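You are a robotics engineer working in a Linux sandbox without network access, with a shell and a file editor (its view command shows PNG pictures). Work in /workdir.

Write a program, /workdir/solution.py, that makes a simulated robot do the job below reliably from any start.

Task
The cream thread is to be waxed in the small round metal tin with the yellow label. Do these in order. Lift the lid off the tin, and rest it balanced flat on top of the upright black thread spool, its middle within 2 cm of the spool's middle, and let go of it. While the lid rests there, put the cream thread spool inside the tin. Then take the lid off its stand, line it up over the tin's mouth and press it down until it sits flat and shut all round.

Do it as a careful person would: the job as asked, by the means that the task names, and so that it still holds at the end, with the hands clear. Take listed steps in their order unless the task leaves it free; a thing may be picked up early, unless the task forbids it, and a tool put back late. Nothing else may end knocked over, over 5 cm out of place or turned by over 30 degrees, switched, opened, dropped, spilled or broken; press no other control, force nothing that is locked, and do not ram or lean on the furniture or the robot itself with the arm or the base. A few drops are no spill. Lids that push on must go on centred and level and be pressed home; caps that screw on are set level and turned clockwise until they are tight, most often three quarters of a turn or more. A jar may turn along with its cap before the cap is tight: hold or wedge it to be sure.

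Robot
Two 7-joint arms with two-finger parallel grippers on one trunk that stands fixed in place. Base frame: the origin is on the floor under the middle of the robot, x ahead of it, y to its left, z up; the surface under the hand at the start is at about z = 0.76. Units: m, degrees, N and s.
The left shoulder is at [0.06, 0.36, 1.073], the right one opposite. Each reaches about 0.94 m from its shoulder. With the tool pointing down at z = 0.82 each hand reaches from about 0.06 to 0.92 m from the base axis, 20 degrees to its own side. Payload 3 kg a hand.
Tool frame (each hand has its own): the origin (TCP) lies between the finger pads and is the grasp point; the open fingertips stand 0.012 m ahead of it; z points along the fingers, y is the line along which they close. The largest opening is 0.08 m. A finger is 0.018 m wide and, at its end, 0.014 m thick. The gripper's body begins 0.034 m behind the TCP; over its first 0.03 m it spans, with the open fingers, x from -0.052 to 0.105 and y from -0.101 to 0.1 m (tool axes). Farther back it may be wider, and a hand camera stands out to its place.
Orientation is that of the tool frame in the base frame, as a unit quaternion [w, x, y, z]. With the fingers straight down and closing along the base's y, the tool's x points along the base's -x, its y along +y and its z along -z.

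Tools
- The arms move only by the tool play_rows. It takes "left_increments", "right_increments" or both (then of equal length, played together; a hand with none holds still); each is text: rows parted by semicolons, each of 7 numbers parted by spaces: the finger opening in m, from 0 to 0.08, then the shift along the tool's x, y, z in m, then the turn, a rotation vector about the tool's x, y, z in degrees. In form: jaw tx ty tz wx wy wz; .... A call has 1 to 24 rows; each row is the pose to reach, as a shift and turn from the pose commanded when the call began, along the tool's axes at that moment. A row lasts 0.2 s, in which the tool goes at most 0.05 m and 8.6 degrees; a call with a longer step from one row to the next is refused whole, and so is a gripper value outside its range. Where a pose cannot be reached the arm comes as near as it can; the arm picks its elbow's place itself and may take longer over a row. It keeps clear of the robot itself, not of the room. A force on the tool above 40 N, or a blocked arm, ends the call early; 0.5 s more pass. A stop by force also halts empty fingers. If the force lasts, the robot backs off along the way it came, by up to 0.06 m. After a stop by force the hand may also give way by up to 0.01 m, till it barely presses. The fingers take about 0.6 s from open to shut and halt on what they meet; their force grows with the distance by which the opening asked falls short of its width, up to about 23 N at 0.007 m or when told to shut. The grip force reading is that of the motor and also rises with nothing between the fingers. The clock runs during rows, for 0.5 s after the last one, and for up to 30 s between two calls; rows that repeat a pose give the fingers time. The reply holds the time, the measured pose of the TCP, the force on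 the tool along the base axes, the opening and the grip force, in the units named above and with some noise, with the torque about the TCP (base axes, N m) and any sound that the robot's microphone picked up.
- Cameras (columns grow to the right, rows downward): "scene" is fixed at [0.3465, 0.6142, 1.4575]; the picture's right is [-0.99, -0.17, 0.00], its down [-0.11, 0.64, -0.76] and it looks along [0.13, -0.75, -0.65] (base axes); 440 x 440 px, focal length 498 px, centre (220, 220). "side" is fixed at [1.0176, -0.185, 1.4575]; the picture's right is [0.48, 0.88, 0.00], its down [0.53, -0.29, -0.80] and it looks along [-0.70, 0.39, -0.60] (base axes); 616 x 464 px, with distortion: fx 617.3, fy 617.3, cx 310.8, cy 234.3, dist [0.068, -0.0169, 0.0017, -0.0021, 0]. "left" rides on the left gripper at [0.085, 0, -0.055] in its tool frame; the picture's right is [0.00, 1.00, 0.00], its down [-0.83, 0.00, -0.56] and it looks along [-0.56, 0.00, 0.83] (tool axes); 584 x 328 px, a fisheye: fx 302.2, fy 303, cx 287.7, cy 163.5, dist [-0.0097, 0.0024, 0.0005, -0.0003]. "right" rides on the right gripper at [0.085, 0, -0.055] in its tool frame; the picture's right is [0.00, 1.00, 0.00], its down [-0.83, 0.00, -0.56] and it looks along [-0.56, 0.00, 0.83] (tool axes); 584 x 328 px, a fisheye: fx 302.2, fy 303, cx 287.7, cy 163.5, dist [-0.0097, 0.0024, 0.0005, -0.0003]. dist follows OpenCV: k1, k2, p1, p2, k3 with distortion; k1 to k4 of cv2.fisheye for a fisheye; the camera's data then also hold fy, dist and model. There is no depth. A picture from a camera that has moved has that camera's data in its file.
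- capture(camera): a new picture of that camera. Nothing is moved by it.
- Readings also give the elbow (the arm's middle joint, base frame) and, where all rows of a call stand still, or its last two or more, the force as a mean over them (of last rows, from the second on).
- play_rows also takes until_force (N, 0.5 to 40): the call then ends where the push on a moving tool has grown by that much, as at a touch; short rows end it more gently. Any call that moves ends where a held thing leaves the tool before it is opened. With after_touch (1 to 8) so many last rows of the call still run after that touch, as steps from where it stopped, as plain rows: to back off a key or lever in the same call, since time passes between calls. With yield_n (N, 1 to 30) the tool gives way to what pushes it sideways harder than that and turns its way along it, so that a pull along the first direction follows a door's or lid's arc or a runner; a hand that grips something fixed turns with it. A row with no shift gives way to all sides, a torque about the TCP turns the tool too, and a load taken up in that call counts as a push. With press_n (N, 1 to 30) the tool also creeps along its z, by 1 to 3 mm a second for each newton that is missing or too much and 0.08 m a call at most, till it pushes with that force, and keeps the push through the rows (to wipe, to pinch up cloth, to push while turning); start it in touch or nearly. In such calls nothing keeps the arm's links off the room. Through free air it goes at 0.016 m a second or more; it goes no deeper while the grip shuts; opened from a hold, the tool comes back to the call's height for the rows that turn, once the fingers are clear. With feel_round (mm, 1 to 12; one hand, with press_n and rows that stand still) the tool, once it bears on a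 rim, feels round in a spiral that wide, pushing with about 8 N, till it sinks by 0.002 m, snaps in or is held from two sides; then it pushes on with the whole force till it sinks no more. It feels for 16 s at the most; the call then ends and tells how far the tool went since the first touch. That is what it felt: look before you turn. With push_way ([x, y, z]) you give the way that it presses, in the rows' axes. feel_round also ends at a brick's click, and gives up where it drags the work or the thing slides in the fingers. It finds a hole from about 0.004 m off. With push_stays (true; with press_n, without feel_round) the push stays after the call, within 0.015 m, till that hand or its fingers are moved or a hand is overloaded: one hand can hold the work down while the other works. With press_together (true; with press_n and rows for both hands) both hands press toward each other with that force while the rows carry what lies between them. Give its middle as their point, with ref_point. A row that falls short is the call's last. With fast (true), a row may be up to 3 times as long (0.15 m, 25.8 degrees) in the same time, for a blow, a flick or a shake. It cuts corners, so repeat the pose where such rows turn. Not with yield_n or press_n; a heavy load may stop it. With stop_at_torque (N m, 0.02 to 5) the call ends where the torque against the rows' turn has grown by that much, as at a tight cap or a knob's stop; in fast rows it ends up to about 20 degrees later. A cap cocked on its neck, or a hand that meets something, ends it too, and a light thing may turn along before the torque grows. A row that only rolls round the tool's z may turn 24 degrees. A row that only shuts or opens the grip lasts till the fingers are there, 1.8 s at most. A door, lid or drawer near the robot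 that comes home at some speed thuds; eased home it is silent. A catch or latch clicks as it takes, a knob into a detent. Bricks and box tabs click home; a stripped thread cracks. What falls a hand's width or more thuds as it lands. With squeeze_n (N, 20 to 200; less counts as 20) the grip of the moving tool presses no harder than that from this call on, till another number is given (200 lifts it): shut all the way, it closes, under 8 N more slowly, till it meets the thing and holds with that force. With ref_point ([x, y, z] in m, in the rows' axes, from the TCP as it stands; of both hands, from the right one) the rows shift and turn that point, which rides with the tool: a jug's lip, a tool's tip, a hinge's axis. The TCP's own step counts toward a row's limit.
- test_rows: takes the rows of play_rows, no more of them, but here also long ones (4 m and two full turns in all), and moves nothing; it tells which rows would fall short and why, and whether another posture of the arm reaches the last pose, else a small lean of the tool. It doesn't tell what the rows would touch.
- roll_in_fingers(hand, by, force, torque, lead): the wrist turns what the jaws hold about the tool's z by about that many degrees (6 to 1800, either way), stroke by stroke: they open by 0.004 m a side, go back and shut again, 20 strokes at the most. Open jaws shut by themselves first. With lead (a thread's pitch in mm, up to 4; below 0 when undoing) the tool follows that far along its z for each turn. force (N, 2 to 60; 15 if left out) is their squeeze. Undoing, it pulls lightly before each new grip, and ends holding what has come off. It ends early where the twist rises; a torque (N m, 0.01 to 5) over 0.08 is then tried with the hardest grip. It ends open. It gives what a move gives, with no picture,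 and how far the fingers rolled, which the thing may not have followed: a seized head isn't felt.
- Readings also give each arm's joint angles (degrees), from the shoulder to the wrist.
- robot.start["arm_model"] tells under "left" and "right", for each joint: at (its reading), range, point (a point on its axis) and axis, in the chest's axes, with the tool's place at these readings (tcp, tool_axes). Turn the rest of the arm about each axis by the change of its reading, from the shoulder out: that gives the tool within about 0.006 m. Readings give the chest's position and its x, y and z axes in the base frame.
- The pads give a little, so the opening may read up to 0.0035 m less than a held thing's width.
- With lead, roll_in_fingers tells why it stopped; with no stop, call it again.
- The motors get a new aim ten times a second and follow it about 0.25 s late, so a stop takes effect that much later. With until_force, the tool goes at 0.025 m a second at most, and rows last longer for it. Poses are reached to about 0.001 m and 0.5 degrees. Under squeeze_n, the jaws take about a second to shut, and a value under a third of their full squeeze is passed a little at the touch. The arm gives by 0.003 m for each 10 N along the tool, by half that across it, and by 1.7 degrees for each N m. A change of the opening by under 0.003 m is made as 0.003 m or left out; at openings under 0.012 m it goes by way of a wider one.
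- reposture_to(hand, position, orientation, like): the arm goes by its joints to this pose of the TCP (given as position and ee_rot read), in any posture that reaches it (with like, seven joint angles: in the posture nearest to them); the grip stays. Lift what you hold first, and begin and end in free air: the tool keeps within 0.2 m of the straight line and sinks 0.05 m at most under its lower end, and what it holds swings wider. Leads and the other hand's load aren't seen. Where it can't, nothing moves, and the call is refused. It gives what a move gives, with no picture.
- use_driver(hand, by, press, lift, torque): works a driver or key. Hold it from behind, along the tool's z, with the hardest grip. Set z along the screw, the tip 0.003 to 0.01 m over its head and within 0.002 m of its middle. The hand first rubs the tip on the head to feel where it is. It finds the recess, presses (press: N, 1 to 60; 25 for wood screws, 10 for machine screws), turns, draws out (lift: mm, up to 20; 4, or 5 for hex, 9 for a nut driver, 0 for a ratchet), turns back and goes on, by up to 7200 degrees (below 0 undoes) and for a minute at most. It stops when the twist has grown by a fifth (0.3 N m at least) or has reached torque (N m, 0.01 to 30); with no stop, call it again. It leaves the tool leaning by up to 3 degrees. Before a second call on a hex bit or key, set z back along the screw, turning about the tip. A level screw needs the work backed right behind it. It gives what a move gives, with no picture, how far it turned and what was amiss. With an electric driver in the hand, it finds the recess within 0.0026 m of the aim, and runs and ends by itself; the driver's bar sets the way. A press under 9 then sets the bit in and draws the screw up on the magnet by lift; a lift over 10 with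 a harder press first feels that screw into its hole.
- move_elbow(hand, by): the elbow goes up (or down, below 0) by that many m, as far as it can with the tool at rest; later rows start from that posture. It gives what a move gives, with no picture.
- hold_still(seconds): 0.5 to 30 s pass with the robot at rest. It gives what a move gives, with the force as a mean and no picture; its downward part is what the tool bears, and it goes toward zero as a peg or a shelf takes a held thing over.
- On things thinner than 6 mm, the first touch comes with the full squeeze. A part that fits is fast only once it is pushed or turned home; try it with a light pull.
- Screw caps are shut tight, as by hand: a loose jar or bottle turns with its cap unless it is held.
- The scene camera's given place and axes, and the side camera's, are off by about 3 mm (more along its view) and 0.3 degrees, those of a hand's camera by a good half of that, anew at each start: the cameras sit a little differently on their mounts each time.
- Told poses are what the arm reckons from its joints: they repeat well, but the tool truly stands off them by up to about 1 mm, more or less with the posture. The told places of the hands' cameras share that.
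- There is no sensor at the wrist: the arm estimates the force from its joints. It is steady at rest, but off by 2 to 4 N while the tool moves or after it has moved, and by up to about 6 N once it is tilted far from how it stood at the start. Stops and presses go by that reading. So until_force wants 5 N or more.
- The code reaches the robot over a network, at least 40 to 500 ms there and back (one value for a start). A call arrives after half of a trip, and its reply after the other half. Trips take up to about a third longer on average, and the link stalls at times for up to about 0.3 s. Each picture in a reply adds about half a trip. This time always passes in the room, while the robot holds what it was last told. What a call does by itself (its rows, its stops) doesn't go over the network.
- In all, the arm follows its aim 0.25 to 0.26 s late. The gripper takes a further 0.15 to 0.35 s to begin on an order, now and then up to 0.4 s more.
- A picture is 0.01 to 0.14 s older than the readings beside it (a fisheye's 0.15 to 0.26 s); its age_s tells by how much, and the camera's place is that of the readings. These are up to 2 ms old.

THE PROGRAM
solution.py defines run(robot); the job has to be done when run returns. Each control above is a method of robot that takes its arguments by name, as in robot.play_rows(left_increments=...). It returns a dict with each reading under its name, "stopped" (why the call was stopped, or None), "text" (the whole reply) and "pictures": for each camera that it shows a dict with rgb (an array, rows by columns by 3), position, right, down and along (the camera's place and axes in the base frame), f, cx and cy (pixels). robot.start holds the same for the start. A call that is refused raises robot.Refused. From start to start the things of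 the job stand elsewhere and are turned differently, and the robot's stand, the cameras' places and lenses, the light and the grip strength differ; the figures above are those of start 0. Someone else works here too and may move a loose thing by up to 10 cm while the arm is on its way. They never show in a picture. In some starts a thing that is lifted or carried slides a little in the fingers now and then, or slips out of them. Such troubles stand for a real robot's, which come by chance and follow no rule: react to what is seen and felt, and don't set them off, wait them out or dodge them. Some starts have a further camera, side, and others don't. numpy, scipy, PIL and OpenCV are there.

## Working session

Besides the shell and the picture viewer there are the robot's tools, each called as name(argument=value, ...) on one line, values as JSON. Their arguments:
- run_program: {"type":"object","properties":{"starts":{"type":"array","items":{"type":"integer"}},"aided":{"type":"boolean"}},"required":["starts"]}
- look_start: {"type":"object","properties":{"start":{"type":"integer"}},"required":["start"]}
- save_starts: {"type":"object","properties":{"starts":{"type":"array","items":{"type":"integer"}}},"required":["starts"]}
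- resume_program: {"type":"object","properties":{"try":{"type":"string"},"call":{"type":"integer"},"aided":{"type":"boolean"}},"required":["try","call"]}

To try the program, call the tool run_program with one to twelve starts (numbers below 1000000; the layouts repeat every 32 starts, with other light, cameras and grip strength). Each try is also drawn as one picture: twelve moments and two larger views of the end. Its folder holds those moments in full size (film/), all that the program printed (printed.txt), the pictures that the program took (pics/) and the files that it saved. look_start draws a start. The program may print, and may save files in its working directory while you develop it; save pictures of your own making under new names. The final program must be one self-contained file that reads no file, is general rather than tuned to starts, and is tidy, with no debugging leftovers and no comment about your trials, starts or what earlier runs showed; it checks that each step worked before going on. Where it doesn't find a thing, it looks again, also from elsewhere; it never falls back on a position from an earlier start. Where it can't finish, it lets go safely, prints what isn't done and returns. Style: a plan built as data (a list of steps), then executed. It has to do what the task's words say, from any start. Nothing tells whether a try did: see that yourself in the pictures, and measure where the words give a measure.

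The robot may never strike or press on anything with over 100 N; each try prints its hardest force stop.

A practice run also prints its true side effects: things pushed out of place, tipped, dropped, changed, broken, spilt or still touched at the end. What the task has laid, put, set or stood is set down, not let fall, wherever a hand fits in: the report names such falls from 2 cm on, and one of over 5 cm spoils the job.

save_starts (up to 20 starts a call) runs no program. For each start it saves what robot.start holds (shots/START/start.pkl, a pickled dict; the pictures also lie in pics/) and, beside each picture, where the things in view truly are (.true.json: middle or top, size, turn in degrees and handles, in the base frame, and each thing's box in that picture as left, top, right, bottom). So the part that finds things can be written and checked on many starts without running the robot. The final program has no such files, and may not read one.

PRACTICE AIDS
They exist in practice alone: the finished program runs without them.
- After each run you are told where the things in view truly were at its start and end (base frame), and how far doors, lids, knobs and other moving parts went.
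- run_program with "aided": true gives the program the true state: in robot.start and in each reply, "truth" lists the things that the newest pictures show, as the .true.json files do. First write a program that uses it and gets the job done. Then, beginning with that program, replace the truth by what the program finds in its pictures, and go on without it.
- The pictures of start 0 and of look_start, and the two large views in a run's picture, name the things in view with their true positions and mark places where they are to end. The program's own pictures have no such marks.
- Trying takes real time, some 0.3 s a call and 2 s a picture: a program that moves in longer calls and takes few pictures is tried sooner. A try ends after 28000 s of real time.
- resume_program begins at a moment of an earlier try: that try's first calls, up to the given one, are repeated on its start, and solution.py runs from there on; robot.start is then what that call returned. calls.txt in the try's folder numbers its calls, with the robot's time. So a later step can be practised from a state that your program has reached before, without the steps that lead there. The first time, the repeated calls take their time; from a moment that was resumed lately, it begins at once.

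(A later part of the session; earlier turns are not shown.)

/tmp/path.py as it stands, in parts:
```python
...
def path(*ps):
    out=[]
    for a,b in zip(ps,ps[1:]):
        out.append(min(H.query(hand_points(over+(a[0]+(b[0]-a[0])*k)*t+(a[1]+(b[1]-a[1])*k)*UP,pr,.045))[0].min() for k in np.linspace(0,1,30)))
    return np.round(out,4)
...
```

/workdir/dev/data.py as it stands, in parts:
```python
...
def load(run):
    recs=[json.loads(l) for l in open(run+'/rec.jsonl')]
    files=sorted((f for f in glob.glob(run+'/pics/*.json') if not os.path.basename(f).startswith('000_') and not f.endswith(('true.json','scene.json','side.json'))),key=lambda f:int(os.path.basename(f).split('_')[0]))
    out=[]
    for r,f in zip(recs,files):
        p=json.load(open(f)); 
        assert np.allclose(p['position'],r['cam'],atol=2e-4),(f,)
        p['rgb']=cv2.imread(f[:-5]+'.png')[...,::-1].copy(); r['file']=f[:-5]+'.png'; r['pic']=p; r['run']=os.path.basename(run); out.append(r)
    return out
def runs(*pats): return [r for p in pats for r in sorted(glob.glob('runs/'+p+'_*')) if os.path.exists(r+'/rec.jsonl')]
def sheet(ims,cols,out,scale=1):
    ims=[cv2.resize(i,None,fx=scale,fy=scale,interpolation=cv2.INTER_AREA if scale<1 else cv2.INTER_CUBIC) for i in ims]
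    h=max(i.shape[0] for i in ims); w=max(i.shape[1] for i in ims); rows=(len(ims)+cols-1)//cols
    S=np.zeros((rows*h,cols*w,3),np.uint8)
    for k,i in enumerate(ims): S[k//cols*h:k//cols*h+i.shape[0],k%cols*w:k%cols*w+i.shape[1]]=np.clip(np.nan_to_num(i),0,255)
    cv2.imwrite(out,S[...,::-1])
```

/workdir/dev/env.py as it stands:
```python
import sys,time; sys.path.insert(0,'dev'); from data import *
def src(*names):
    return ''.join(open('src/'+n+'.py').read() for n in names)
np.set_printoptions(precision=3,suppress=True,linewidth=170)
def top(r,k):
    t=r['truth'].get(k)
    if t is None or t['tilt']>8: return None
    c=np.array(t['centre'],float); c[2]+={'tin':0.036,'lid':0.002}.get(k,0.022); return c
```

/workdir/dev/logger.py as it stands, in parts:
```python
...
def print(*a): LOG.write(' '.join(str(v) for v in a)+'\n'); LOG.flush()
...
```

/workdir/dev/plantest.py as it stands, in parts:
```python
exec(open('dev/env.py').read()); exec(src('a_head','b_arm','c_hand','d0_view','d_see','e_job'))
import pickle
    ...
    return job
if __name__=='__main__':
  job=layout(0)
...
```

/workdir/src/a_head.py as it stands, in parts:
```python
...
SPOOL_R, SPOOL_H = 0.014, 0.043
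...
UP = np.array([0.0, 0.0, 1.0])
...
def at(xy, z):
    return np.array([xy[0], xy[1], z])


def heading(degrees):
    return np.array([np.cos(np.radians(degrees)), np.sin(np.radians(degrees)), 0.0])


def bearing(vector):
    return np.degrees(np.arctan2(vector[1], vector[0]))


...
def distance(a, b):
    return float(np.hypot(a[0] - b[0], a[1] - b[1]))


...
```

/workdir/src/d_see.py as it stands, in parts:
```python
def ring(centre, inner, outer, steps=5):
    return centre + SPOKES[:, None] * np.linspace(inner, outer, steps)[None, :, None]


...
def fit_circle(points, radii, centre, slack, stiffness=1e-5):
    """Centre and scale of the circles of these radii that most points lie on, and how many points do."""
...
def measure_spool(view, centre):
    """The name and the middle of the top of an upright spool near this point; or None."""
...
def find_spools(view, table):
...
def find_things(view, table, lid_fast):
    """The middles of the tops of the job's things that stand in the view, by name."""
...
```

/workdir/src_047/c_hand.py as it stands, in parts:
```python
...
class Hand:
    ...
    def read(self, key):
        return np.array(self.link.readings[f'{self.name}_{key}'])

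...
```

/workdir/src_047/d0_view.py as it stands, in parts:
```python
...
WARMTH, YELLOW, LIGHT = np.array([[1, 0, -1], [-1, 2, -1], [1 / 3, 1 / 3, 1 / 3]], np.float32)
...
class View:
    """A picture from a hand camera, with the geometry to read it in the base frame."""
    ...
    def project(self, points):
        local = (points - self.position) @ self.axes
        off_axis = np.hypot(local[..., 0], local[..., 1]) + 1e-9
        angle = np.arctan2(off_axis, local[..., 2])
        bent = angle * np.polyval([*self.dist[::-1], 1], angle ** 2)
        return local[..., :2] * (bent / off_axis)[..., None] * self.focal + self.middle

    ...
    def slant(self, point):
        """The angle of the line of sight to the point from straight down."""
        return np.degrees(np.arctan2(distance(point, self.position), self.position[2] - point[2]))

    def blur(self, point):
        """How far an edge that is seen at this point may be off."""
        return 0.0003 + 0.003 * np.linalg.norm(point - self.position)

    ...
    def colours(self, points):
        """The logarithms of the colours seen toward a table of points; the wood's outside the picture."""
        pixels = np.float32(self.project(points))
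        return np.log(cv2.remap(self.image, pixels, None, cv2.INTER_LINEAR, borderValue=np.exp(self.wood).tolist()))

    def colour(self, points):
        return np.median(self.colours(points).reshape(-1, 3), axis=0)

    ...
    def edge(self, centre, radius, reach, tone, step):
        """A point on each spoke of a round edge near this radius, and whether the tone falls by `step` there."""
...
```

run_program(starts=[172,173,174,175,176,177,178,179,180,181])

```text
start 172: the program ran to its end; ended at 291 s after 209 calls; force stops 0; side effects: none; picture: runs/055_start172/film.png
truly, at the start (base frame, m): small wax polish tin middle [0.292, 0.008, 0.795], turned 70.0 degrees; lid middle [0.292, 0.008, 0.833], turned 70.0 degrees; thread spool middle [0.497, 0.14, 0.781], turned 160.0 degrees; thread spool middle [0.441, 0.039, 0.781], turned -150.0 degrees; tin scrap dish middle [0.58, -0.17, 0.772], turned -90.0 degrees; vice jaw middle [0.62, -0.318, 0.815], slid to 0.0 (shut 0.0, open 0.012); waste quill stub middle [0.574, -0.162, 0.766], turned -93.0 degrees; waste quill stub middle [0.586, -0.178, 0.766], turned -81.0 degrees; waste quill stub middle [0.562, -0.178, 0.766], turned -105.0 degrees; waste quill stub middle [0.598, -0.162, 0.766], turned -69.0 degrees; thread spool middle [0.39, 0.35, 0.781], turned -90.0 degrees; white soaking dish middle [0.595, -0.03, 0.78], turned -90.0 degrees; sanding block middle [0.705, -0.11, 0.776], turned -80.0 degrees; wooden stirring stick middle [0.695, -0.215, 0.761], turned -98.0 degrees; vice screw middle [0.62, -0.397, 0.812], turned to 0.0 degrees (shut 0.0, open 1440.0); sanding disc middle [0.832, -0.25, 0.835], turned to 0.0 degrees (shut 0.0, open 360.0)
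truly, at the end (base frame, m): small wax polish tin middle [0.293, 0.008, 0.795], turned 70.0 degrees; lid middle [0.293, 0.008, 0.833], turned 69.0 degrees; thread spool middle [0.497, 0.14, 0.781], turned 160.0 degrees; thread spool middle [0.292, 0.008, 0.785], turned -150.0 degrees; thread spool middle [0.39, 0.35, 0.781], turned -90.0 degrees; vice screw middle [0.62, -0.397, 0.812], turned to 0.0 degrees (shut 0.0, open 1440.0); dark grey feather middle [0.583, 0.44, 0.763], turned 65.0 degrees; vice jaw middle [0.62, -0.318, 0.815], slid to 0.0 (shut 0.0, open 0.012); small spotted feather middle [0.66, 0.475, 0.763], turned 6.0 degrees; pencil middle [0.625, 0.725, 0.764], turned 3.0 degrees; straight long quill middle [0.68, 0.452, 0.763], turned 2.0 degrees
truly, parts that move: vice jaw slides from 0 (shut) to 12 (open) mm: 0 at the start, 0 to 0 on the way, 0 at the end; vice screw turns from 0 (shut) to 1440 (open) degrees: 0 at the start, 0 to 0 on the way, 0 at the end; sanding disc turns from 0 (shut) to 360 (open) degrees: 0 at the start, 0 to 0 on the way, 0 at the end
done: find and gauge the tin
done: pull the lid loose
done: rest the lid on the black spool
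done: put the cream spool in the tin
done: lay the lid on the tin
done: press the lid shut
done: take the hands away

start 173: the program ran to its end; ended at 277 s after 214 calls; force stops 0; side effects: none; picture: runs/055_start173/film.png
truly, at the start (base frame, m): small wax polish tin middle [0.315, -0.095, 0.795], turned 45.0 degrees; lid middle [0.315, -0.095, 0.833], turned 45.0 degrees; thread spool middle [0.415, 0.201, 0.781], turned 87.0 degrees; thread spool middle [0.443, -0.116, 0.781], turned -165.0 degrees; vice jaw middle [0.62, -0.368, 0.815], slid to 0.0 (shut 0.0, open 0.012); tin scrap dish middle [0.58, -0.22, 0.772], turned -90.0 degrees; waste quill stub middle [0.586, -0.228, 0.766], turned -81.0 degrees; waste quill stub middle [0.598, -0.212, 0.766], turned -69.0 degrees; vice screw middle [0.62, -0.447, 0.812], turned to 0.0 degrees (shut 0.0, open 1440.0); wooden stirring stick middle [0.695, -0.265, 0.761], turned -98.0 degrees; sanding block middle [0.705, -0.16, 0.776], turned -80.0 degrees; white soaking dish middle [0.595, -0.08, 0.78], turned -90.0 degrees; thread spool middle [0.39, 0.3, 0.781], turned -90.0 degrees; sanding disc middle [0.832, -0.3, 0.835], turned to 0.0 degrees (shut 0.0, open 360.0); white goose feather middle [0.68, 0.104, 0.77], turned -1.0 degrees; long feather tray middle [0.68, 0.065, 0.77], turned -90.0 degrees
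truly, at the end (base frame, m): small wax polish tin middle [0.315, -0.094, 0.795], turned 45.0 degrees; lid middle [0.315, -0.094, 0.833], turned 136.0 degrees; thread spool middle [0.415, 0.201, 0.781], turned 87.0 degrees; thread spool middle [0.323, -0.094, 0.778], turned -91.0 degrees; vice screw middle [0.62, -0.447, 0.812], turned to 0.0 degrees (shut 0.0, open 1440.0); thread spool middle [0.39, 0.3, 0.781], turned -90.0 degrees; vice jaw middle [0.62, -0.368, 0.815], slid to 0.0 (shut 0.0, open 0.012); dark grey feather middle [0.583, 0.39, 0.763], turned 65.0 degrees; thick quill rail middle [0.631, 0.435, 0.762], turned -112.0 degrees; pencil middle [0.625, 0.675, 0.764], turned 3.0 degrees; small spotted feather middle [0.66, 0.425, 0.763], turned 6.0 degrees
truly, parts that move: vice jaw slides from 0 (shut) to 12 (open) mm: 0 at the start, 0 to 0 on the way, 0 at the end; vice screw turns from 0 (shut) to 1440 (open) degrees: 0 at the start, 0 to 0 on the way, 0 at the end; sanding disc turns from 0 (shut) to 360 (open) degrees: 0 at the start, 0 to 0 on the way, 0 at the end
done: find and gauge the tin
done: pull the lid loose
done: rest the lid on the black spool
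put the cream spool in the tin: the cream has slipped out of the fingers
done: put the cream spool in the tin
done: lay the lid on the tin
done: press the lid shut
done: take the hands away

start 174: the program ran to its end; ended at 264 s after 208 calls; force stops 0; side effects: none; picture: runs/055_start174/film.png
truly, at the start (base frame, m): small wax polish tin middle [0.438, -0.073, 0.795], turned -48.0 degrees; lid middle [0.438, -0.073, 0.833], turned -48.0 degrees; thread spool middle [0.453, 0.267, 0.781], turned 114.0 degrees; thread spool middle [0.453, -0.219, 0.781], turned -94.0 degrees; waste quill stub middle [0.562, -0.228, 0.766], turned -105.0 degrees; tin scrap dish middle [0.58, -0.22, 0.772], turned -90.0 degrees; waste quill stub middle [0.574, -0.212, 0.766], turned -93.0 degrees; vice jaw middle [0.62, -0.368, 0.815], slid to 0.0 (shut 0.0, open 0.012); waste quill stub middle [0.586, -0.228, 0.766], turned -81.0 degrees; waste quill stub middle [0.598, -0.212, 0.766], turned -69.0 degrees; white soaking dish middle [0.595, -0.08, 0.78], turned -90.0 degrees; vice screw middle [0.62, -0.447, 0.812], turned to 0.0 degrees (shut 0.0, open 1440.0); sanding block middle [0.705, -0.16, 0.776], turned -80.0 degrees; wooden stirring stick middle [0.695, -0.265, 0.761], turned -98.0 degrees; white goose feather middle [0.68, 0.104, 0.77], turned -1.0 degrees; long feather tray middle [0.68, 0.065, 0.77], turned -90.0 degrees
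truly, at the end (base frame, m): small wax polish tin middle [0.437, -0.076, 0.795], turned -47.0 degrees; lid middle [0.437, -0.076, 0.833], turned -49.0 degrees; thread spool middle [0.453, 0.267, 0.781], turned 114.0 degrees; thread spool middle [0.437, -0.076, 0.785], turned -94.0 degrees; vice screw middle [0.62, -0.447, 0.812], turned to 0.0 degrees (shut 0.0, open 1440.0); thread spool middle [0.39, 0.3, 0.781], turned -90.0 degrees; vice jaw middle [0.62, -0.368, 0.815], slid to 0.0 (shut 0.0, open 0.012); dark grey feather middle [0.583, 0.39, 0.763], turned 65.0 degrees; thick quill rail middle [0.631, 0.435, 0.762], turned -112.0 degrees; pencil middle [0.625, 0.675, 0.764], turned 3.0 degrees; small spotted feather middle [0.66, 0.425, 0.763], turned 6.0 degrees; pointed clear quill tube middle [0.69, 0.468, 0.762], turned -92.0 degrees
truly, parts that move: vice jaw slides from 0 (shut) to 12 (open) mm: 0 at the start, 0 to 0 on the way, 0 at the end; vice screw turns from 0 (shut) to 1440 (open) degrees: 0 at the start, 0 to 0 on the way, 0 at the end
done: find and gauge the tin
done: pull the lid loose
done: rest the lid on the black spool
done: put the cream spool in the tin
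done: lay the lid on the tin
done: press the lid shut
done: take the hands away

start 175: the program ran to its end; ended at 346 s after 213 calls; force stops 0; side effects: none; picture: runs/055_start175/film.png
truly, at the start (base frame, m): small wax polish tin middle [0.659, -0.178, 0.795], turned 31.0 degrees; lid middle [0.659, -0.178, 0.833], turned 31.0 degrees; thread spool middle [0.805, 0.276, 0.781], turned 41.0 degrees; thread spool middle [0.778, -0.007, 0.781], turned 6.0 degrees; thread spool middle [0.69, 0.35, 0.781], turned -90.0 degrees
truly, at the end (base frame, m): small wax polish tin middle [0.658, -0.179, 0.795], turned 31.0 degrees; lid middle [0.658, -0.179, 0.833], turned 33.0 degrees; thread spool middle [0.805, 0.275, 0.781], turned 42.0 degrees; thread spool middle [0.657, -0.179, 0.785], turned 56.0 degrees
truly, parts that move: vice jaw slides from 0 (shut) to 12 (open) mm: 0 at the start, 0 to 0 on the way, 0 at the end; vice screw turns from 0 (shut) to 1440 (open) degrees: 0 at the start, 0 to 0 on the way, 0 at the end
done: find and gauge the tin
done: pull the lid loose
done: rest the lid on the black spool
done: put the cream spool in the tin
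done: lay the lid on the tin
done: press the lid shut
done: take the hands away

start 176: the program ran to its end; ended at 303 s after 188 calls; force stops 0; side effects: none; picture: runs/055_start176/film.png
truly, at the start (base frame, m): small wax polish tin middle [0.553, -0.175, 0.795], turned -176.0 degrees; lid middle [0.553, -0.175, 0.833], turned -176.0 degrees; thread spool middle [0.573, 0.181, 0.781], turned 31.0 degrees; thread spool middle [0.63, -0.161, 0.781], turned -117.0 degrees; thread spool middle [0.54, 0.3, 0.781], turned -90.0 degrees; long feather tray middle [0.83, 0.065, 0.77], turned -90.0 degrees; white goose feather middle [0.83, 0.104, 0.77], turned -1.0 degrees; white soaking dish middle [0.745, -0.08, 0.78], turned -90.0 degrees; barred tail feather middle [0.834, 0.063, 0.77], turned 0.0 degrees; black-tipped feather middle [0.838, 0.024, 0.769], turned 1.0 degrees; barred wing feather middle [0.819, 0.286, 0.764], turned -21.0 degrees; tin scrap dish middle [0.73, -0.22, 0.772], turned -90.0 degrees; art brush middle [0.87, -0.03, 0.765], turned -2.0 degrees; speckled pheasant feather middle [0.841, 0.297, 0.763], turned -11.0 degrees; tan downy feather middle [0.846, 0.312, 0.764], turned -12.0 degrees; vice jaw middle [0.77, -0.368, 0.815], slid to 0.0 (shut 0.0, open 0.012)
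truly, at the end (base frame, m): small wax polish tin middle [0.555, -0.176, 0.795], turned -177.0 degrees; lid middle [0.555, -0.176, 0.833], turned -176.0 degrees; thread spool middle [0.573, 0.181, 0.781], turned 31.0 degrees; thread spool middle [0.553, -0.178, 0.785], turned -127.0 degrees; thread spool middle [0.54, 0.3, 0.781], turned -90.0 degrees
truly, parts that move: vice jaw slides from 0 (shut) to 12 (open) mm: 0 at the start, 0 to 0 on the way, 0 at the end; vice screw turns from 0 (shut) to 1440 (open) degrees: 0 at the start, 0 to 0 on the way, 0 at the end
done: find and gauge the tin
done: pull the lid loose
done: rest the lid on the black spool
done: put the cream spool in the tin
done: lay the lid on the tin
done: press the lid shut
done: take the hands away

start 177: the program ran to its end; ended at 442 s after 298 calls; force stops 0; side effects: none; picture: runs/055_start177/film.png
truly, at the start (base frame, m): small wax polish tin middle [0.359, -0.148, 0.795], turned 110.0 degrees; lid middle [0.359, -0.148, 0.833], turned 110.0 degrees; thread spool middle [0.361, 0.202, 0.781], turned 154.0 degrees; thread spool middle [0.455, -0.147, 0.781], turned -92.0 degrees; lamp shade middle [0.862, 0.163, 1.183], turned to -0.0 degrees (shut 0.0, open 50.0); vice jaw middle [0.57, -0.368, 0.815], slid to 0.0 (shut 0.0, open 0.012); vice screw middle [0.57, -0.447, 0.812], turned to 0.0 degrees (shut 0.0, open 1440.0); white goose feather middle [0.63, 0.104, 0.77], turned -1.0 degrees; barred tail feather middle [0.634, 0.063, 0.77], turned 0.0 degrees; waste quill stub middle [0.512, -0.228, 0.766], turned -105.0 degrees; long feather tray middle [0.63, 0.065, 0.77], turned -90.0 degrees; tin scrap dish middle [0.53, -0.22, 0.772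], turned -90.0 degrees; waste quill stub middle [0.536, -0.228, 0.766], turned -81.0 degrees; waste quill stub middle [0.524, -0.212, 0.766], turned -93.0 degrees; black-tipped feather middle [0.638, 0.024, 0.769], turned 1.0 degrees; waste quill stub middle [0.548, -0.212, 0.766], turned -69.0 degrees
truly, at the end (base frame, m): small wax polish tin middle [0.363, -0.148, 0.795], turned 109.0 degrees; lid middle [0.363, -0.148, 0.833], turned 100.0 degrees; thread spool middle [0.361, 0.202, 0.781], turned 154.0 degrees; thread spool middle [0.363, -0.148, 0.785], turned -91.0 degrees; vice screw middle [0.57, -0.447, 0.812], turned to 0.0 degrees (shut 0.0, open 1440.0); vice jaw middle [0.57, -0.368, 0.815], slid to 0.0 (shut 0.0, open 0.012); dark grey feather middle [0.533, 0.39, 0.763], turned 65.0 degrees; thread spool middle [0.34, 0.3, 0.781], turned -90.0 degrees; thick quill rail middle [0.581, 0.435, 0.762], turned -112.0 degrees; pencil middle [0.575, 0.675, 0.764], turned 3.0 degrees; small spotted feather middle [0.61, 0.425, 0.763], turned 6.0 degrees; pointed clear quill tube middle [0.64, 0.468, 0.762], turned -92.0 degrees; straight long quill middle [0.63, 0.402, 0.763], turned 2.0 degrees; curved long quill middle [0.65, 0.441, 0.762], turned -4.0 degrees; plywood gluing jig middle [0.545, 0.785, 0.765], turned -90.0 degrees
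truly, parts that move: lamp shade turns from 0 (shut) to 50 (open) degrees: -0 at the start, -0 to -0 on the way, -0 at the end; vice jaw slides from 0 (shut) to 12 (open) mm: 0 at the start, 0 to 0 on the way, 0 at the end; vice screw turns from 0 (shut) to 1440 (open) degrees: 0 at the start, 0 to 0 on the way, 0 at the end
done: find and gauge the tin
done: pull the lid loose
rest the lid on the black spool: the right hand fell short of its place
rest the lid on the black spool: the black is no longer where it was
done: rest the lid on the black spool
done: put the cream spool in the tin
done: lay the lid on the tin
done: press the lid shut
done: take the hands away

start 178: the program ran to its end; ended at 275 s after 218 calls; force stops 0; side effects: none; picture: runs/055_start178/film.png
truly, at the start (base frame, m): small wax polish tin middle [0.421, -0.071, 0.795], turned 79.0 degrees; lid middle [0.421, -0.071, 0.833], turned 79.0 degrees; thread spool middle [0.389, 0.093, 0.781], turned -12.0 degrees; thread spool middle [0.394, 0.002, 0.781], turned 12.0 degrees; vice jaw middle [0.57, -0.418, 0.815], slid to 0.0 (shut 0.0, open 0.012); vice screw middle [0.57, -0.497, 0.812], turned to 0.0 degrees (shut 0.0, open 1440.0); sanding disc middle [0.782, -0.35, 0.835], turned to 0.0 degrees (shut 0.0, open 360.0); thread spool middle [0.34, 0.25, 0.781], turned -90.0 degrees; barred wing feather middle [0.619, 0.236, 0.764], turned -21.0 degrees; waste quill stub middle [0.536, -0.278, 0.766], turned -81.0 degrees; tin scrap dish middle [0.53, -0.27, 0.772], turned -90.0 degrees; waste quill stub middle [0.548, -0.262, 0.766], turned -69.0 degrees; waste quill stub middle [0.512, -0.278, 0.766], turned -105.0 degrees; wooden stirring stick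 middle [0.645, -0.315, 0.761], turned -98.0 degrees; waste quill stub middle [0.524, -0.262, 0.766], turned -93.0 degrees; tan downy feather middle [0.645, 0.262, 0.764], turned -12.0 degrees
truly, at the end (base frame, m): small wax polish tin middle [0.422, -0.07, 0.795], turned 79.0 degrees; lid middle [0.422, -0.07, 0.833], turned 79.0 degrees; thread spool middle [0.389, 0.093, 0.781], turned -12.0 degrees; thread spool middle [0.419, -0.069, 0.785], turned 44.0 degrees; vice screw middle [0.57, -0.497, 0.812], turned to 0.0 degrees (shut 0.0, open 1440.0); vice jaw middle [0.57, -0.418, 0.815], slid to 0.0 (shut 0.0, open 0.012); pencil middle [0.575, 0.625, 0.764], turned 3.0 degrees; dark grey feather middle [0.532, 0.34, 0.763], turned 65.0 degrees; plywood gluing jig middle [0.545, 0.735, 0.765], turned -90.0 degrees; thick quill rail middle [0.581, 0.385, 0.762], turned -112.0 degrees; thread spool middle [0.34, 0.25, 0.781], turned -90.0 degrees; pointed clear quill tube middle [0.64, 0.418, 0.762], turned -92.0 degrees; waste quill stub middle [0.512, -0.278, 0.766], turned -105.0 degrees; small spotted feather middle [0.61, 0.375, 0.763], turned 6.0 degrees; waste quill stub middle [0.536, -0.278, 0.766], turned -81.0 degrees; tin scrap dish middle [0.53, -0.27, 0.772], turned -90.0 degrees
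truly, parts that move: vice jaw slides from 0 (shut) to 12 (open) mm: 0 at the start, 0 to 0 on the way, 0 at the end; vice screw turns from 0 (shut) to 1440 (open) degrees: 0 at the start, 0 to 0 on the way, 0 at the end; sanding disc turns from 0 (shut) to 360 (open) degrees: 0 at the start, 0 to 0 on the way, 0 at the end
done: find and gauge the tin
done: pull the lid loose
done: rest the lid on the black spool
done: put the cream spool in the tin
done: lay the lid on the tin
done: press the lid shut
done: take the hands away

start 179: the program ran to its end; ended at 348 s after 213 calls; force stops 0; side effects: none; picture: runs/055_start179/film.png
truly, at the start (base frame, m): small wax polish tin middle [0.704, -0.08, 0.795], turned 155.0 degrees; lid middle [0.704, -0.08, 0.833], turned 155.0 degrees; thread spool middle [0.847, 0.085, 0.781], turned 163.0 degrees; thread spool middle [0.823, -0.131, 0.781], turned -143.0 degrees; thread spool middle [0.79, 0.25, 0.781], turned -90.0 degrees
truly, at the end (base frame, m): small wax polish tin middle [0.705, -0.078, 0.795], turned 154.0 degrees; lid middle [0.705, -0.078, 0.833], turned 154.0 degrees; thread spool middle [0.847, 0.085, 0.781], turned 163.0 degrees; thread spool middle [0.704, -0.078, 0.785], turned -153.0 degrees
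truly, parts that move: vice jaw slides from 0 (shut) to 12 (open) mm: 0 at the start, 0 to 0 on the way, 0 at the end; vice screw turns from 0 (shut) to 1440 (open) degrees: 0 at the start, 0 to 0 on the way, 0 at the end
done: find and gauge the tin
done: pull the lid loose
done: rest the lid on the black spool
done: put the cream spool in the tin
done: lay the lid on the tin
done: press the lid shut
done: take the hands away

start 180: the program ran to its end; ended at 286 s after 196 calls; force stops 0; side effects: none; picture: runs/055_start180/film.png
truly, at the start (base frame, m): small wax polish tin middle [0.242, -0.089, 0.795], turned -11.0 degrees; lid middle [0.242, -0.089, 0.833], turned -11.0 degrees; thread spool middle [0.375, 0.207, 0.781], turned -154.0 degrees; thread spool middle [0.455, -0.144, 0.781], turned -2.0 degrees; vice jaw middle [0.57, -0.368, 0.815], slid to 0.0 (shut 0.0, open 0.012); vice screw middle [0.57, -0.447, 0.812], turned to 0.0 degrees (shut 0.0, open 1440.0); white goose feather middle [0.63, 0.104, 0.77], turned -1.0 degrees; barred tail feather middle [0.634, 0.063, 0.77], turned 0.0 degrees; long feather tray middle [0.63, 0.065, 0.77], turned -90.0 degrees; tin scrap dish middle [0.53, -0.22, 0.772], turned -90.0 degrees; waste quill stub middle [0.512, -0.228, 0.766], turned -105.0 degrees; waste quill stub middle [0.536, -0.228, 0.766], turned -81.0 degrees; waste quill stub middle [0.524, -0.212, 0.766], turned -93.0 degrees; waste quill stub middle [0.548, -0.212, 0.766], turned -69.0 degrees; black-tipped feather middle [0.638, 0.024, 0.769], turned 1.0 degrees; barred wing feather middle [0.619, 0.286, 0.764], turned -21.0 degrees
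truly, at the end (base frame, m): small wax polish tin middle [0.242, -0.087, 0.795], turned -11.0 degrees; lid middle [0.242, -0.087, 0.833], turned 29.0 degrees; thread spool middle [0.375, 0.207, 0.781], turned -154.0 degrees; thread spool middle [0.242, -0.086, 0.785], turned -2.0 degrees; vice screw middle [0.57, -0.447, 0.812], turned to 0.0 degrees (shut 0.0, open 1440.0); vice jaw middle [0.57, -0.368, 0.815], slid to 0.0 (shut 0.0, open 0.012); dark grey feather middle [0.532, 0.39, 0.763], turned 65.0 degrees; thread spool middle [0.34, 0.3, 0.781], turned -90.0 degrees; thick quill rail middle [0.581, 0.435, 0.762], turned -112.0 degrees; pencil middle [0.575, 0.675, 0.764], turned 3.0 degrees; small spotted feather middle [0.61, 0.425, 0.763], turned 6.0 degrees; straight long quill middle [0.63, 0.402, 0.763], turned 2.0 degrees; curved long quill middle [0.65, 0.441, 0.762], turned -4.0 degrees; plywood gluing jig middle [0.545, 0.785, 0.765], turned -90.0 degrees
truly, parts that move: vice jaw slides from 0 (shut) to 12 (open) mm: 0 at the start, 0 to 0 on the way, 0 at the end; vice screw turns from 0 (shut) to 1440 (open) degrees: 0 at the start, 0 to 0 on the way, 0 at the end
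done: find and gauge the tin
done: pull the lid loose
done: rest the lid on the black spool
done: put the cream spool in the tin
done: lay the lid on the tin
done: press the lid shut
done: take the hands away

start 181: the program ran to its end; ended at 272 s after 198 calls; force stops 0; side effects: none; picture: runs/055_start181/film.png
truly, at the start (base frame, m): small wax polish tin middle [0.264, -0.135, 0.795], turned 18.0 degrees; lid middle [0.264, -0.135, 0.833], turned 18.0 degrees; thread spool middle [0.357, 0.12, 0.781], turned -30.0 degrees; thread spool middle [0.422, -0.257, 0.781], turned -45.0 degrees; vice screw middle [0.57, -0.447, 0.812], turned to 0.0 degrees (shut 0.0, open 1440.0); vice jaw middle [0.57, -0.368, 0.815], slid to 0.0 (shut 0.0, open 0.012); waste quill stub middle [0.536, -0.228, 0.766], turned -81.0 degrees; tin scrap dish middle [0.53, -0.22, 0.772], turned -90.0 degrees; waste quill stub middle [0.524, -0.212, 0.766], turned -93.0 degrees; wooden stirring stick middle [0.645, -0.265, 0.761], turned -98.0 degrees; waste quill stub middle [0.548, -0.212, 0.766], turned -69.0 degrees; sanding disc middle [0.782, -0.3, 0.835], turned to 0.0 degrees (shut 0.0, open 360.0); thread spool middle [0.34, 0.3, 0.781], turned -90.0 degrees; white soaking dish middle [0.545, -0.08, 0.78], turned -90.0 degrees
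truly, at the end (base frame, m): small wax polish tin middle [0.264, -0.136, 0.795], turned 18.0 degrees; lid middle [0.264, -0.136, 0.833], turned 97.0 degrees; thread spool middle [0.357, 0.12, 0.781], turned -30.0 degrees; thread spool middle [0.264, -0.137, 0.785], turned 8.0 degrees; vice screw middle [0.57, -0.447, 0.812], turned to 0.0 degrees (shut 0.0, open 1440.0); vice jaw middle [0.57, -0.368, 0.815], slid to 0.0 (shut 0.0, open 0.012); dark grey feather middle [0.532, 0.39, 0.763], turned 65.0 degrees; thread spool middle [0.34, 0.3, 0.781], turned -90.0 degrees; thick quill rail middle [0.581, 0.435, 0.762], turned -112.0 degrees; pencil middle [0.575, 0.675, 0.764], turned 3.0 degrees; small spotted feather middle [0.61, 0.425, 0.763], turned 6.0 degrees; straight long quill middle [0.63, 0.402, 0.763], turned 2.0 degrees; curved long quill middle [0.65, 0.441, 0.762], turned -4.0 degrees
truly, parts that move: vice screw turns from 0 (shut) to 1440 (open) degrees: 0 at the start, 0 to 0 on the way, 0 at the end; vice jaw slides from 0 (shut) to 12 (open) mm: 0 at the start, 0 to 0 on the way, 0 at the end; sanding disc turns from 0 (shut) to 360 (open) degrees: 0 at the start, 0 to 0 on the way, 0 at the end
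done: find and gauge the tin
done: pull the lid loose
done: rest the lid on the black spool
put the cream spool in the tin: the cream has moved
done: put the cream spool in the tin
done: lay the lid on the tin
done: press the lid shut
done: take the hands away
```

View /workdir/runs/055_start177/film.png

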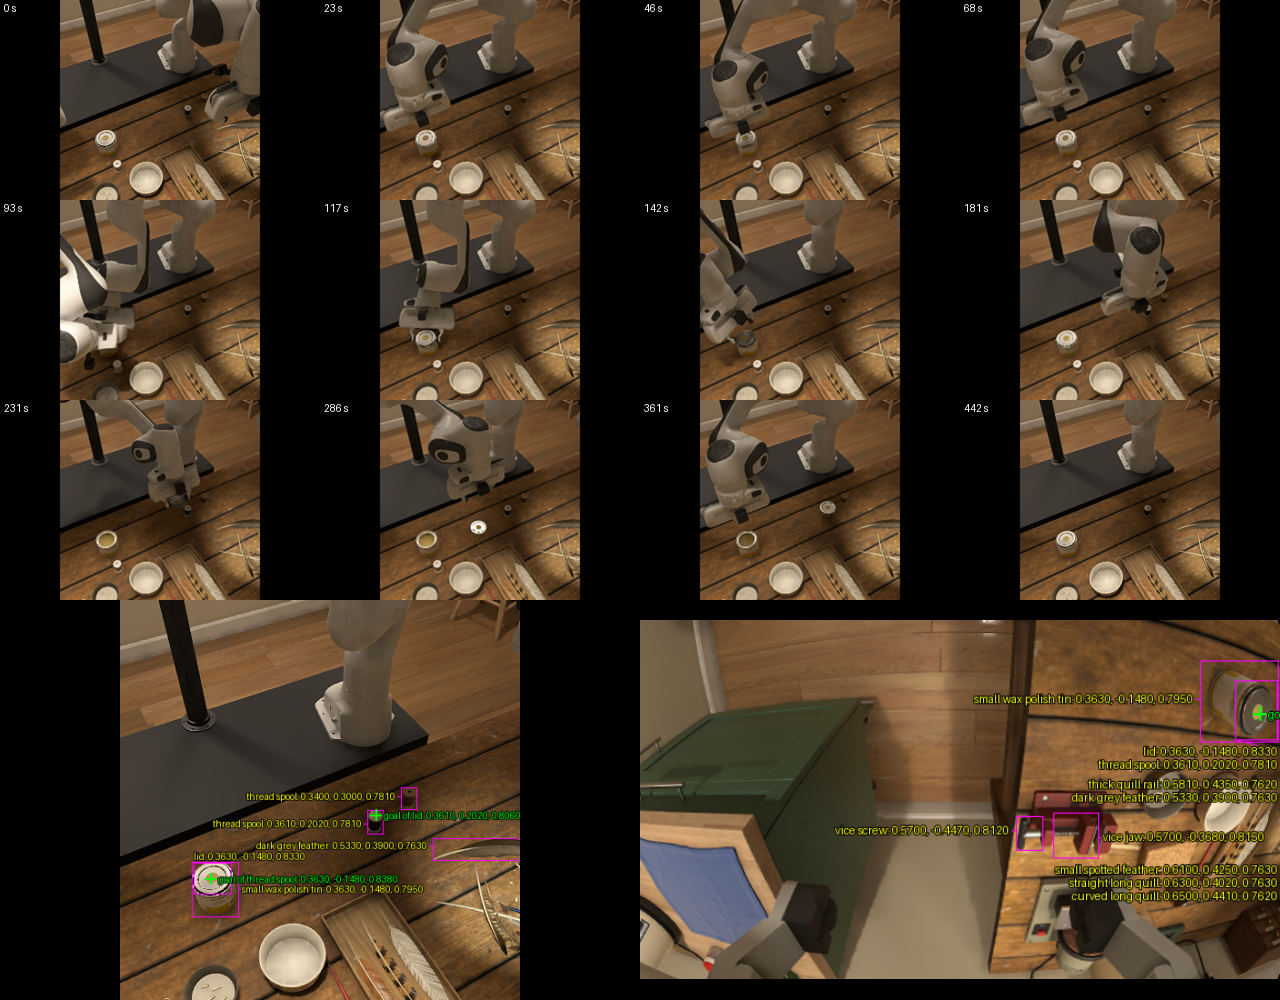

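```bash
cd /workdir; cat > dev/upics.py <<'E'
exec(open('dev/env.py').read()); exec(src('a_head','d0_view','d_see'))
run,a,b=sys.argv[1].split(':')
fs=sorted((f for f in glob.glob('runs/'+run+'/pics/*.json') if f.endswith(('left.json','right.json')) and int(a)<=int(os.path.basename(f).split('_')[0])<=int(b)),key=lambda f:int(os.path.basename(f).split('_')[0]))
ims=[]
for f in fs:
    p=json.load(open(f)); p['rgb']=cv2.imread(f[:-5]+'.png')[...,::-1].copy(); v=View(p,None); t=find_things(v,.76,False); im=p['rgb'].copy()
    for k,q in t.items():
        u=v.project(q); cv2.putText(im,k,(int(u[0])+8,int(u[1])),0,0.45,(0,255,0))
    cv2.putText(im,os.path.basename(f),(5,15),0,0.5,(0,255,255)); ims.append(im); print(os.path.basename(f),np.round(v.position,3),{k:np.round(q,3).tolist() for k,q in t.items()})
sheet(ims[:15],3,'m.png',0.85)
E
python dev/upics.py 055_start177:100:200
```

```text
111_right.json [ 0.239 -0.215  0.964] {'cream': [0.453, -0.151, 0.803], 'lid': [0.356, -0.151, 0.837]}
114_right.json [ 0.298 -0.185  0.889] {'cream': [0.454, -0.15, 0.803], 'lid': [0.357, -0.15, 0.837]}
119_right.json [ 0.271 -0.199  0.911] {'cream': [0.453, -0.15, 0.803], 'lid': [0.357, -0.151, 0.837]}
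129_right.json [ 0.262 -0.134  0.889] {'tin': [0.361, -0.148, 0.831]}
144_left.json [0.231 0.059 1.076] {'brown': [0.339, 0.303, 0.803], 'black': [0.36, 0.203, 0.803], 'lid': [0.363, -0.148, 0.837]}
149_left.json [0.382 0.059 1.067] {'brown': [0.339, 0.302, 0.803], 'cream': [0.455, -0.15, 0.803], 'black': [0.359, 0.201, 0.803], 'lid': [0.362, -0.149, 0.837]}
153_left.json [0.529 0.059 1.047] {}
159_right.json [ 0.341 -0.011  0.964] {'cream': [0.455, -0.145, 0.803], 'lid': [0.362, -0.143, 0.837]}
163_right.json [ 0.351 -0.074  0.888] {'lid': [0.362, -0.143, 0.837]}
166_right.json [ 0.275 -0.02   0.94 ] {'cream': [0.455, -0.147, 0.803], 'lid': [0.361, -0.145, 0.837]}
169_right.json [ 0.288 -0.012  0.99 ] {'cream': [0.455, -0.147, 0.803], 'lid': [0.361, -0.145, 0.837]}
173_right.json [ 0.346 -0.045  0.911] {'cream': [0.455, -0.145, 0.803], 'lid': [0.362, -0.143, 0.837]}
183_right.json [ 0.281 -0.088  0.888] {'tin': [0.362, -0.143, 0.831]}
187_right.json [0.258 0.152 0.887] {}
190_right.json [0.257 0.172 0.907] {'brown': [0.34, 0.299, 0.803], 'black': [0.359, 0.201, 0.803]}
194_right.json [0.258 0.132 0.907] {'brown': [0.34, 0.3, 0.803]}
```

View /workdir/m.png

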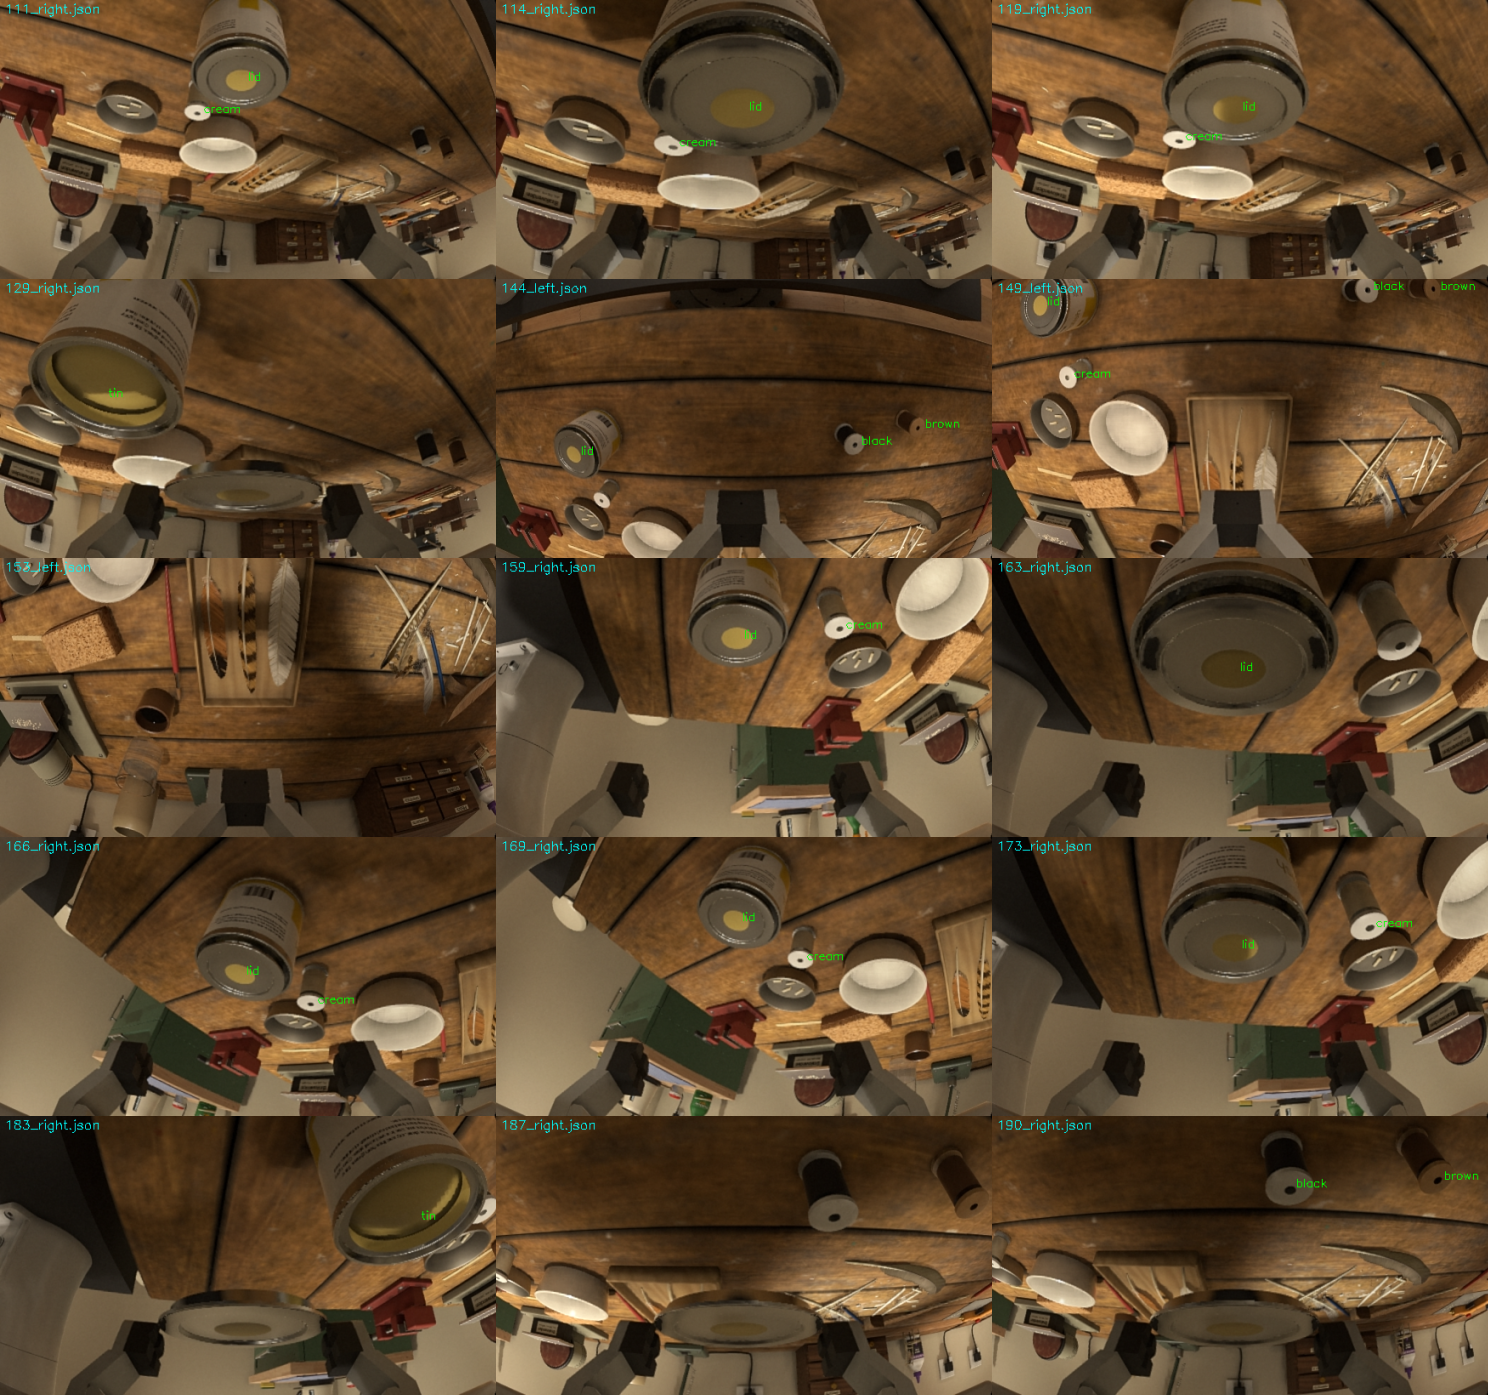

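```bash
cd /workdir && cat > /tmp/sh.py <<'E'
exec(open('dev/env.py').read()); exec(src('a_head','d0_view','d_see'))
def feats(view,centre):
    wood = max(view.wood @ WARMTH, view.colour(ring(centre, 0.02, 0.05)) @ WARMTH - 0.1)
    pale = wood - view.colour(ring(centre, 0.006, 0.011)) @ WARMTH
    for reach in (0.004,0.002):
        points, sharp = view.edge(centre, SPOOL_R, reach, LIGHT - WARMTH, 0.12)
        centre, scale, count = fit_circle(points[sharp], SPOOL_R, centre, view.blur(centre))
    toward, top = bearing(view.position - centre), ring(centre, 0.006, 0.011)
    side = np.array([[centre + 0.011 * heading(toward + turn) - depth * UP for turn in range(-24, 25, 12)] for depth in np.linspace(0.018, 0.027, 5)])
    flange = view.colour(top); thread = view.colour(side) - flange
    hole = np.percentile((view.colours(ring(centre, 0, 0.002)) - flange) @ LIGHT, 20)
    return np.array([pale,count,scale,hole,thread@LIGHT,thread@LIGHT+.5*hole,thread@YELLOW,thread@WARMTH,np.exp(flange@LIGHT),view.slant(centre)])
if __name__=='__main__':
  print('pale count scale hole thr depth y w flange slant')
  for f,c in [('055_start177/pics/187_right',(.361,.202)),('055_start177/pics/190_right',(.361,.202)),('055_start177/pics/194_right',(.361,.202)),('046_start20/pics/130_left',(.375,.207))]:
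    p=json.load(open('runs/'+f+'.json')); p['rgb']=cv2.imread('runs/'+f+'.png')[...,::-1].copy(); v=View(p,None)
    print(f,feats(v,at(c,.803)),measure_spool(v,at(c,.803)), list(find_spools(v,.76)))
  R={'black':[],'cream':[]}
  for x in runs('039','042','046'):
    for r in load(x):
        if not r.get('truth'): continue
        v=View(r['pic'],None if r.get('mount') is None else np.array(r['mount'])); l=top(r,'lid'); tin=top(r,'tin')
        for k in R:
            p=top(r,k)
            if p is None or (k=='black' and l is not None and distance(l,p)<0.04): continue
            if k=='cream' and (r['carry']=='cream' or tin is not None and distance(tin,p)<0.03): continue
            u=v.project(p)
            if not(25<u[0]<559 and 25<u[1]<235 and distance(p,v.position)<0.45 and 15<v.slant(p)<60): continue
            f=feats(v,p); R[k].append(f)
            m=measure_spool(v,p)
            if k=='black' and (m is None or m[0]!=k): print('miss',r['file'][5:],f,m and m[0])
  for k,T in R.items():
    T=np.array(T); T=T[(T[:,1]>=44)&(T[:,3]<-.25)]; print(k,len(T))
    for q in (0,1,5,50,95,99,100): print('  ',q,np.percentile(T,q,axis=0))
E
python /tmp/sh.py
```

```text
pale count scale hole thr depth y w flange slant
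055_start177/pics/187_right [ 0.527 41.     1.111 -1.464 -2.009 -2.741 -0.04   0.345 81.535 53.203] None []
055_start177/pics/190_right [ 0.823 43.     1.065 -1.792 -2.007 -2.902 -0.103  0.253 70.11  45.575] None ['brown', 'black']
055_start177/pics/194_right [ 0.669 45.     1.061 -1.265 -2.057 -2.69  -0.036  0.344 78.411 49.638] ('black', array([0.359, 0.2  , 0.803])) ['brown']
046_start20/pics/130_left [ 0.417 48.     1.009 -1.73  -2.07  -2.935  0.03   0.381 87.397 53.694] ('black', array([0.377, 0.205, 0.803])) []
miss 039_start102/pics/040_right.png [ 0.588 43.     1.092 -0.861 -2.151 -2.582 -0.034  0.391 95.099 52.808] None
miss 039_start102/pics/129_right.png [  0.584  43.      1.091  -0.906  -2.032  -2.485   0.03    0.343 105.64   52.731] None
miss 039_start79/pics/184_left.png [  0.511  43.      1.061  -1.15   -2.108  -2.683  -0.003   0.26  186.493  44.841] None
miss 039_start82/pics/068_left.png [ 0.701 57.     1.051 -1.552 -2.263 -3.039  0.001  0.375 85.585 44.396] None
miss 039_start83/pics/300_left.png [  0.606  60.      1.076  -0.223  -2.239  -2.351  -0.08    0.302 103.266  58.958] None
miss 042_start114/pics/058_left.png [  0.659  40.      1.072  -1.021  -2.265  -2.776   0.006   0.545 128.773  48.916] None
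miss 042_start114/pics/068_left.png [  0.653  59.      1.051  -1.173  -2.192  -2.778  -0.03    0.492 110.426  44.322] None
miss 046_start20/pics/130_left.png [ 0.443 38.     1.091 -0.928 -2.058 -2.522  0.054  0.37  86.12  53.314] None
miss 046_start20/pics/134_left.png [ 0.503 40.     1.086 -1.086 -2.147 -2.69   0.04   0.393 92.447 49.992] None
miss 046_start27/pics/066_right.png [ 0.361 60.     1.068 -0.248 -2.291 -2.415  0.011  0.346 93.564 56.877] None
miss 046_start52/pics/132_left.png [ 0.477 41.     1.133 -0.781 -2.128 -2.519  0.007  0.35  71.469 53.825] None
miss 046_start52/pics/135_left.png [ 0.571 43.     1.127 -0.84  -2.233 -2.654 -0.123  0.294 68.343 50.451] None
black 251
   0 [ 0.367 44.     0.984 -3.135 -2.533 -3.579 -0.246  0.105 67.109 16.915]
   1 [ 0.395 45.     0.988 -2.901 -2.468 -3.475 -0.186  0.166 70.887 23.272]
   5 [ 0.526 49.     1.003 -2.657 -2.4   -3.264 -0.122  0.241 78.955 26.063]
   50 [  0.649  60.      1.038  -1.288  -2.187  -2.844   0.005   0.41  106.203  44.226]
   95 [  0.737  60.      1.079  -0.451  -1.828  -2.412   0.098   0.567 138.908  55.553]
   99 [  0.764  60.      1.101  -0.343  -1.677  -2.341   0.13    0.636 149.357  58.498]
   100 [  0.795  60.      1.118  -0.271  -1.429  -2.302   0.149   0.718 206.48   59.201]
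cream 431
   0 [ 0.465 46.     0.959 -2.035 -1.435 -2.015 -0.026  0.05  66.095 18.789]
   1 [ 0.502 49.     0.973 -1.635 -1.362 -1.956  0.015  0.165 81.878 20.249]
   5 [  0.543  54.      0.983  -1.309  -1.239  -1.726   0.058   0.195 101.933  21.726]
   50 [  0.644  60.      1.007  -0.856  -0.798  -1.206   0.096   0.323 155.127  41.204]
   95 [  0.724  60.      1.026  -0.572  -0.275  -0.728   0.151   0.493 228.208  55.366]
   99 [  0.768  60.      1.039  -0.383  -0.166  -0.564   0.171   0.566 238.638  58.453]
   100 [  0.817  60.      1.046  -0.277  -0.099  -0.455   0.185   0.675 257.304  59.633]
```

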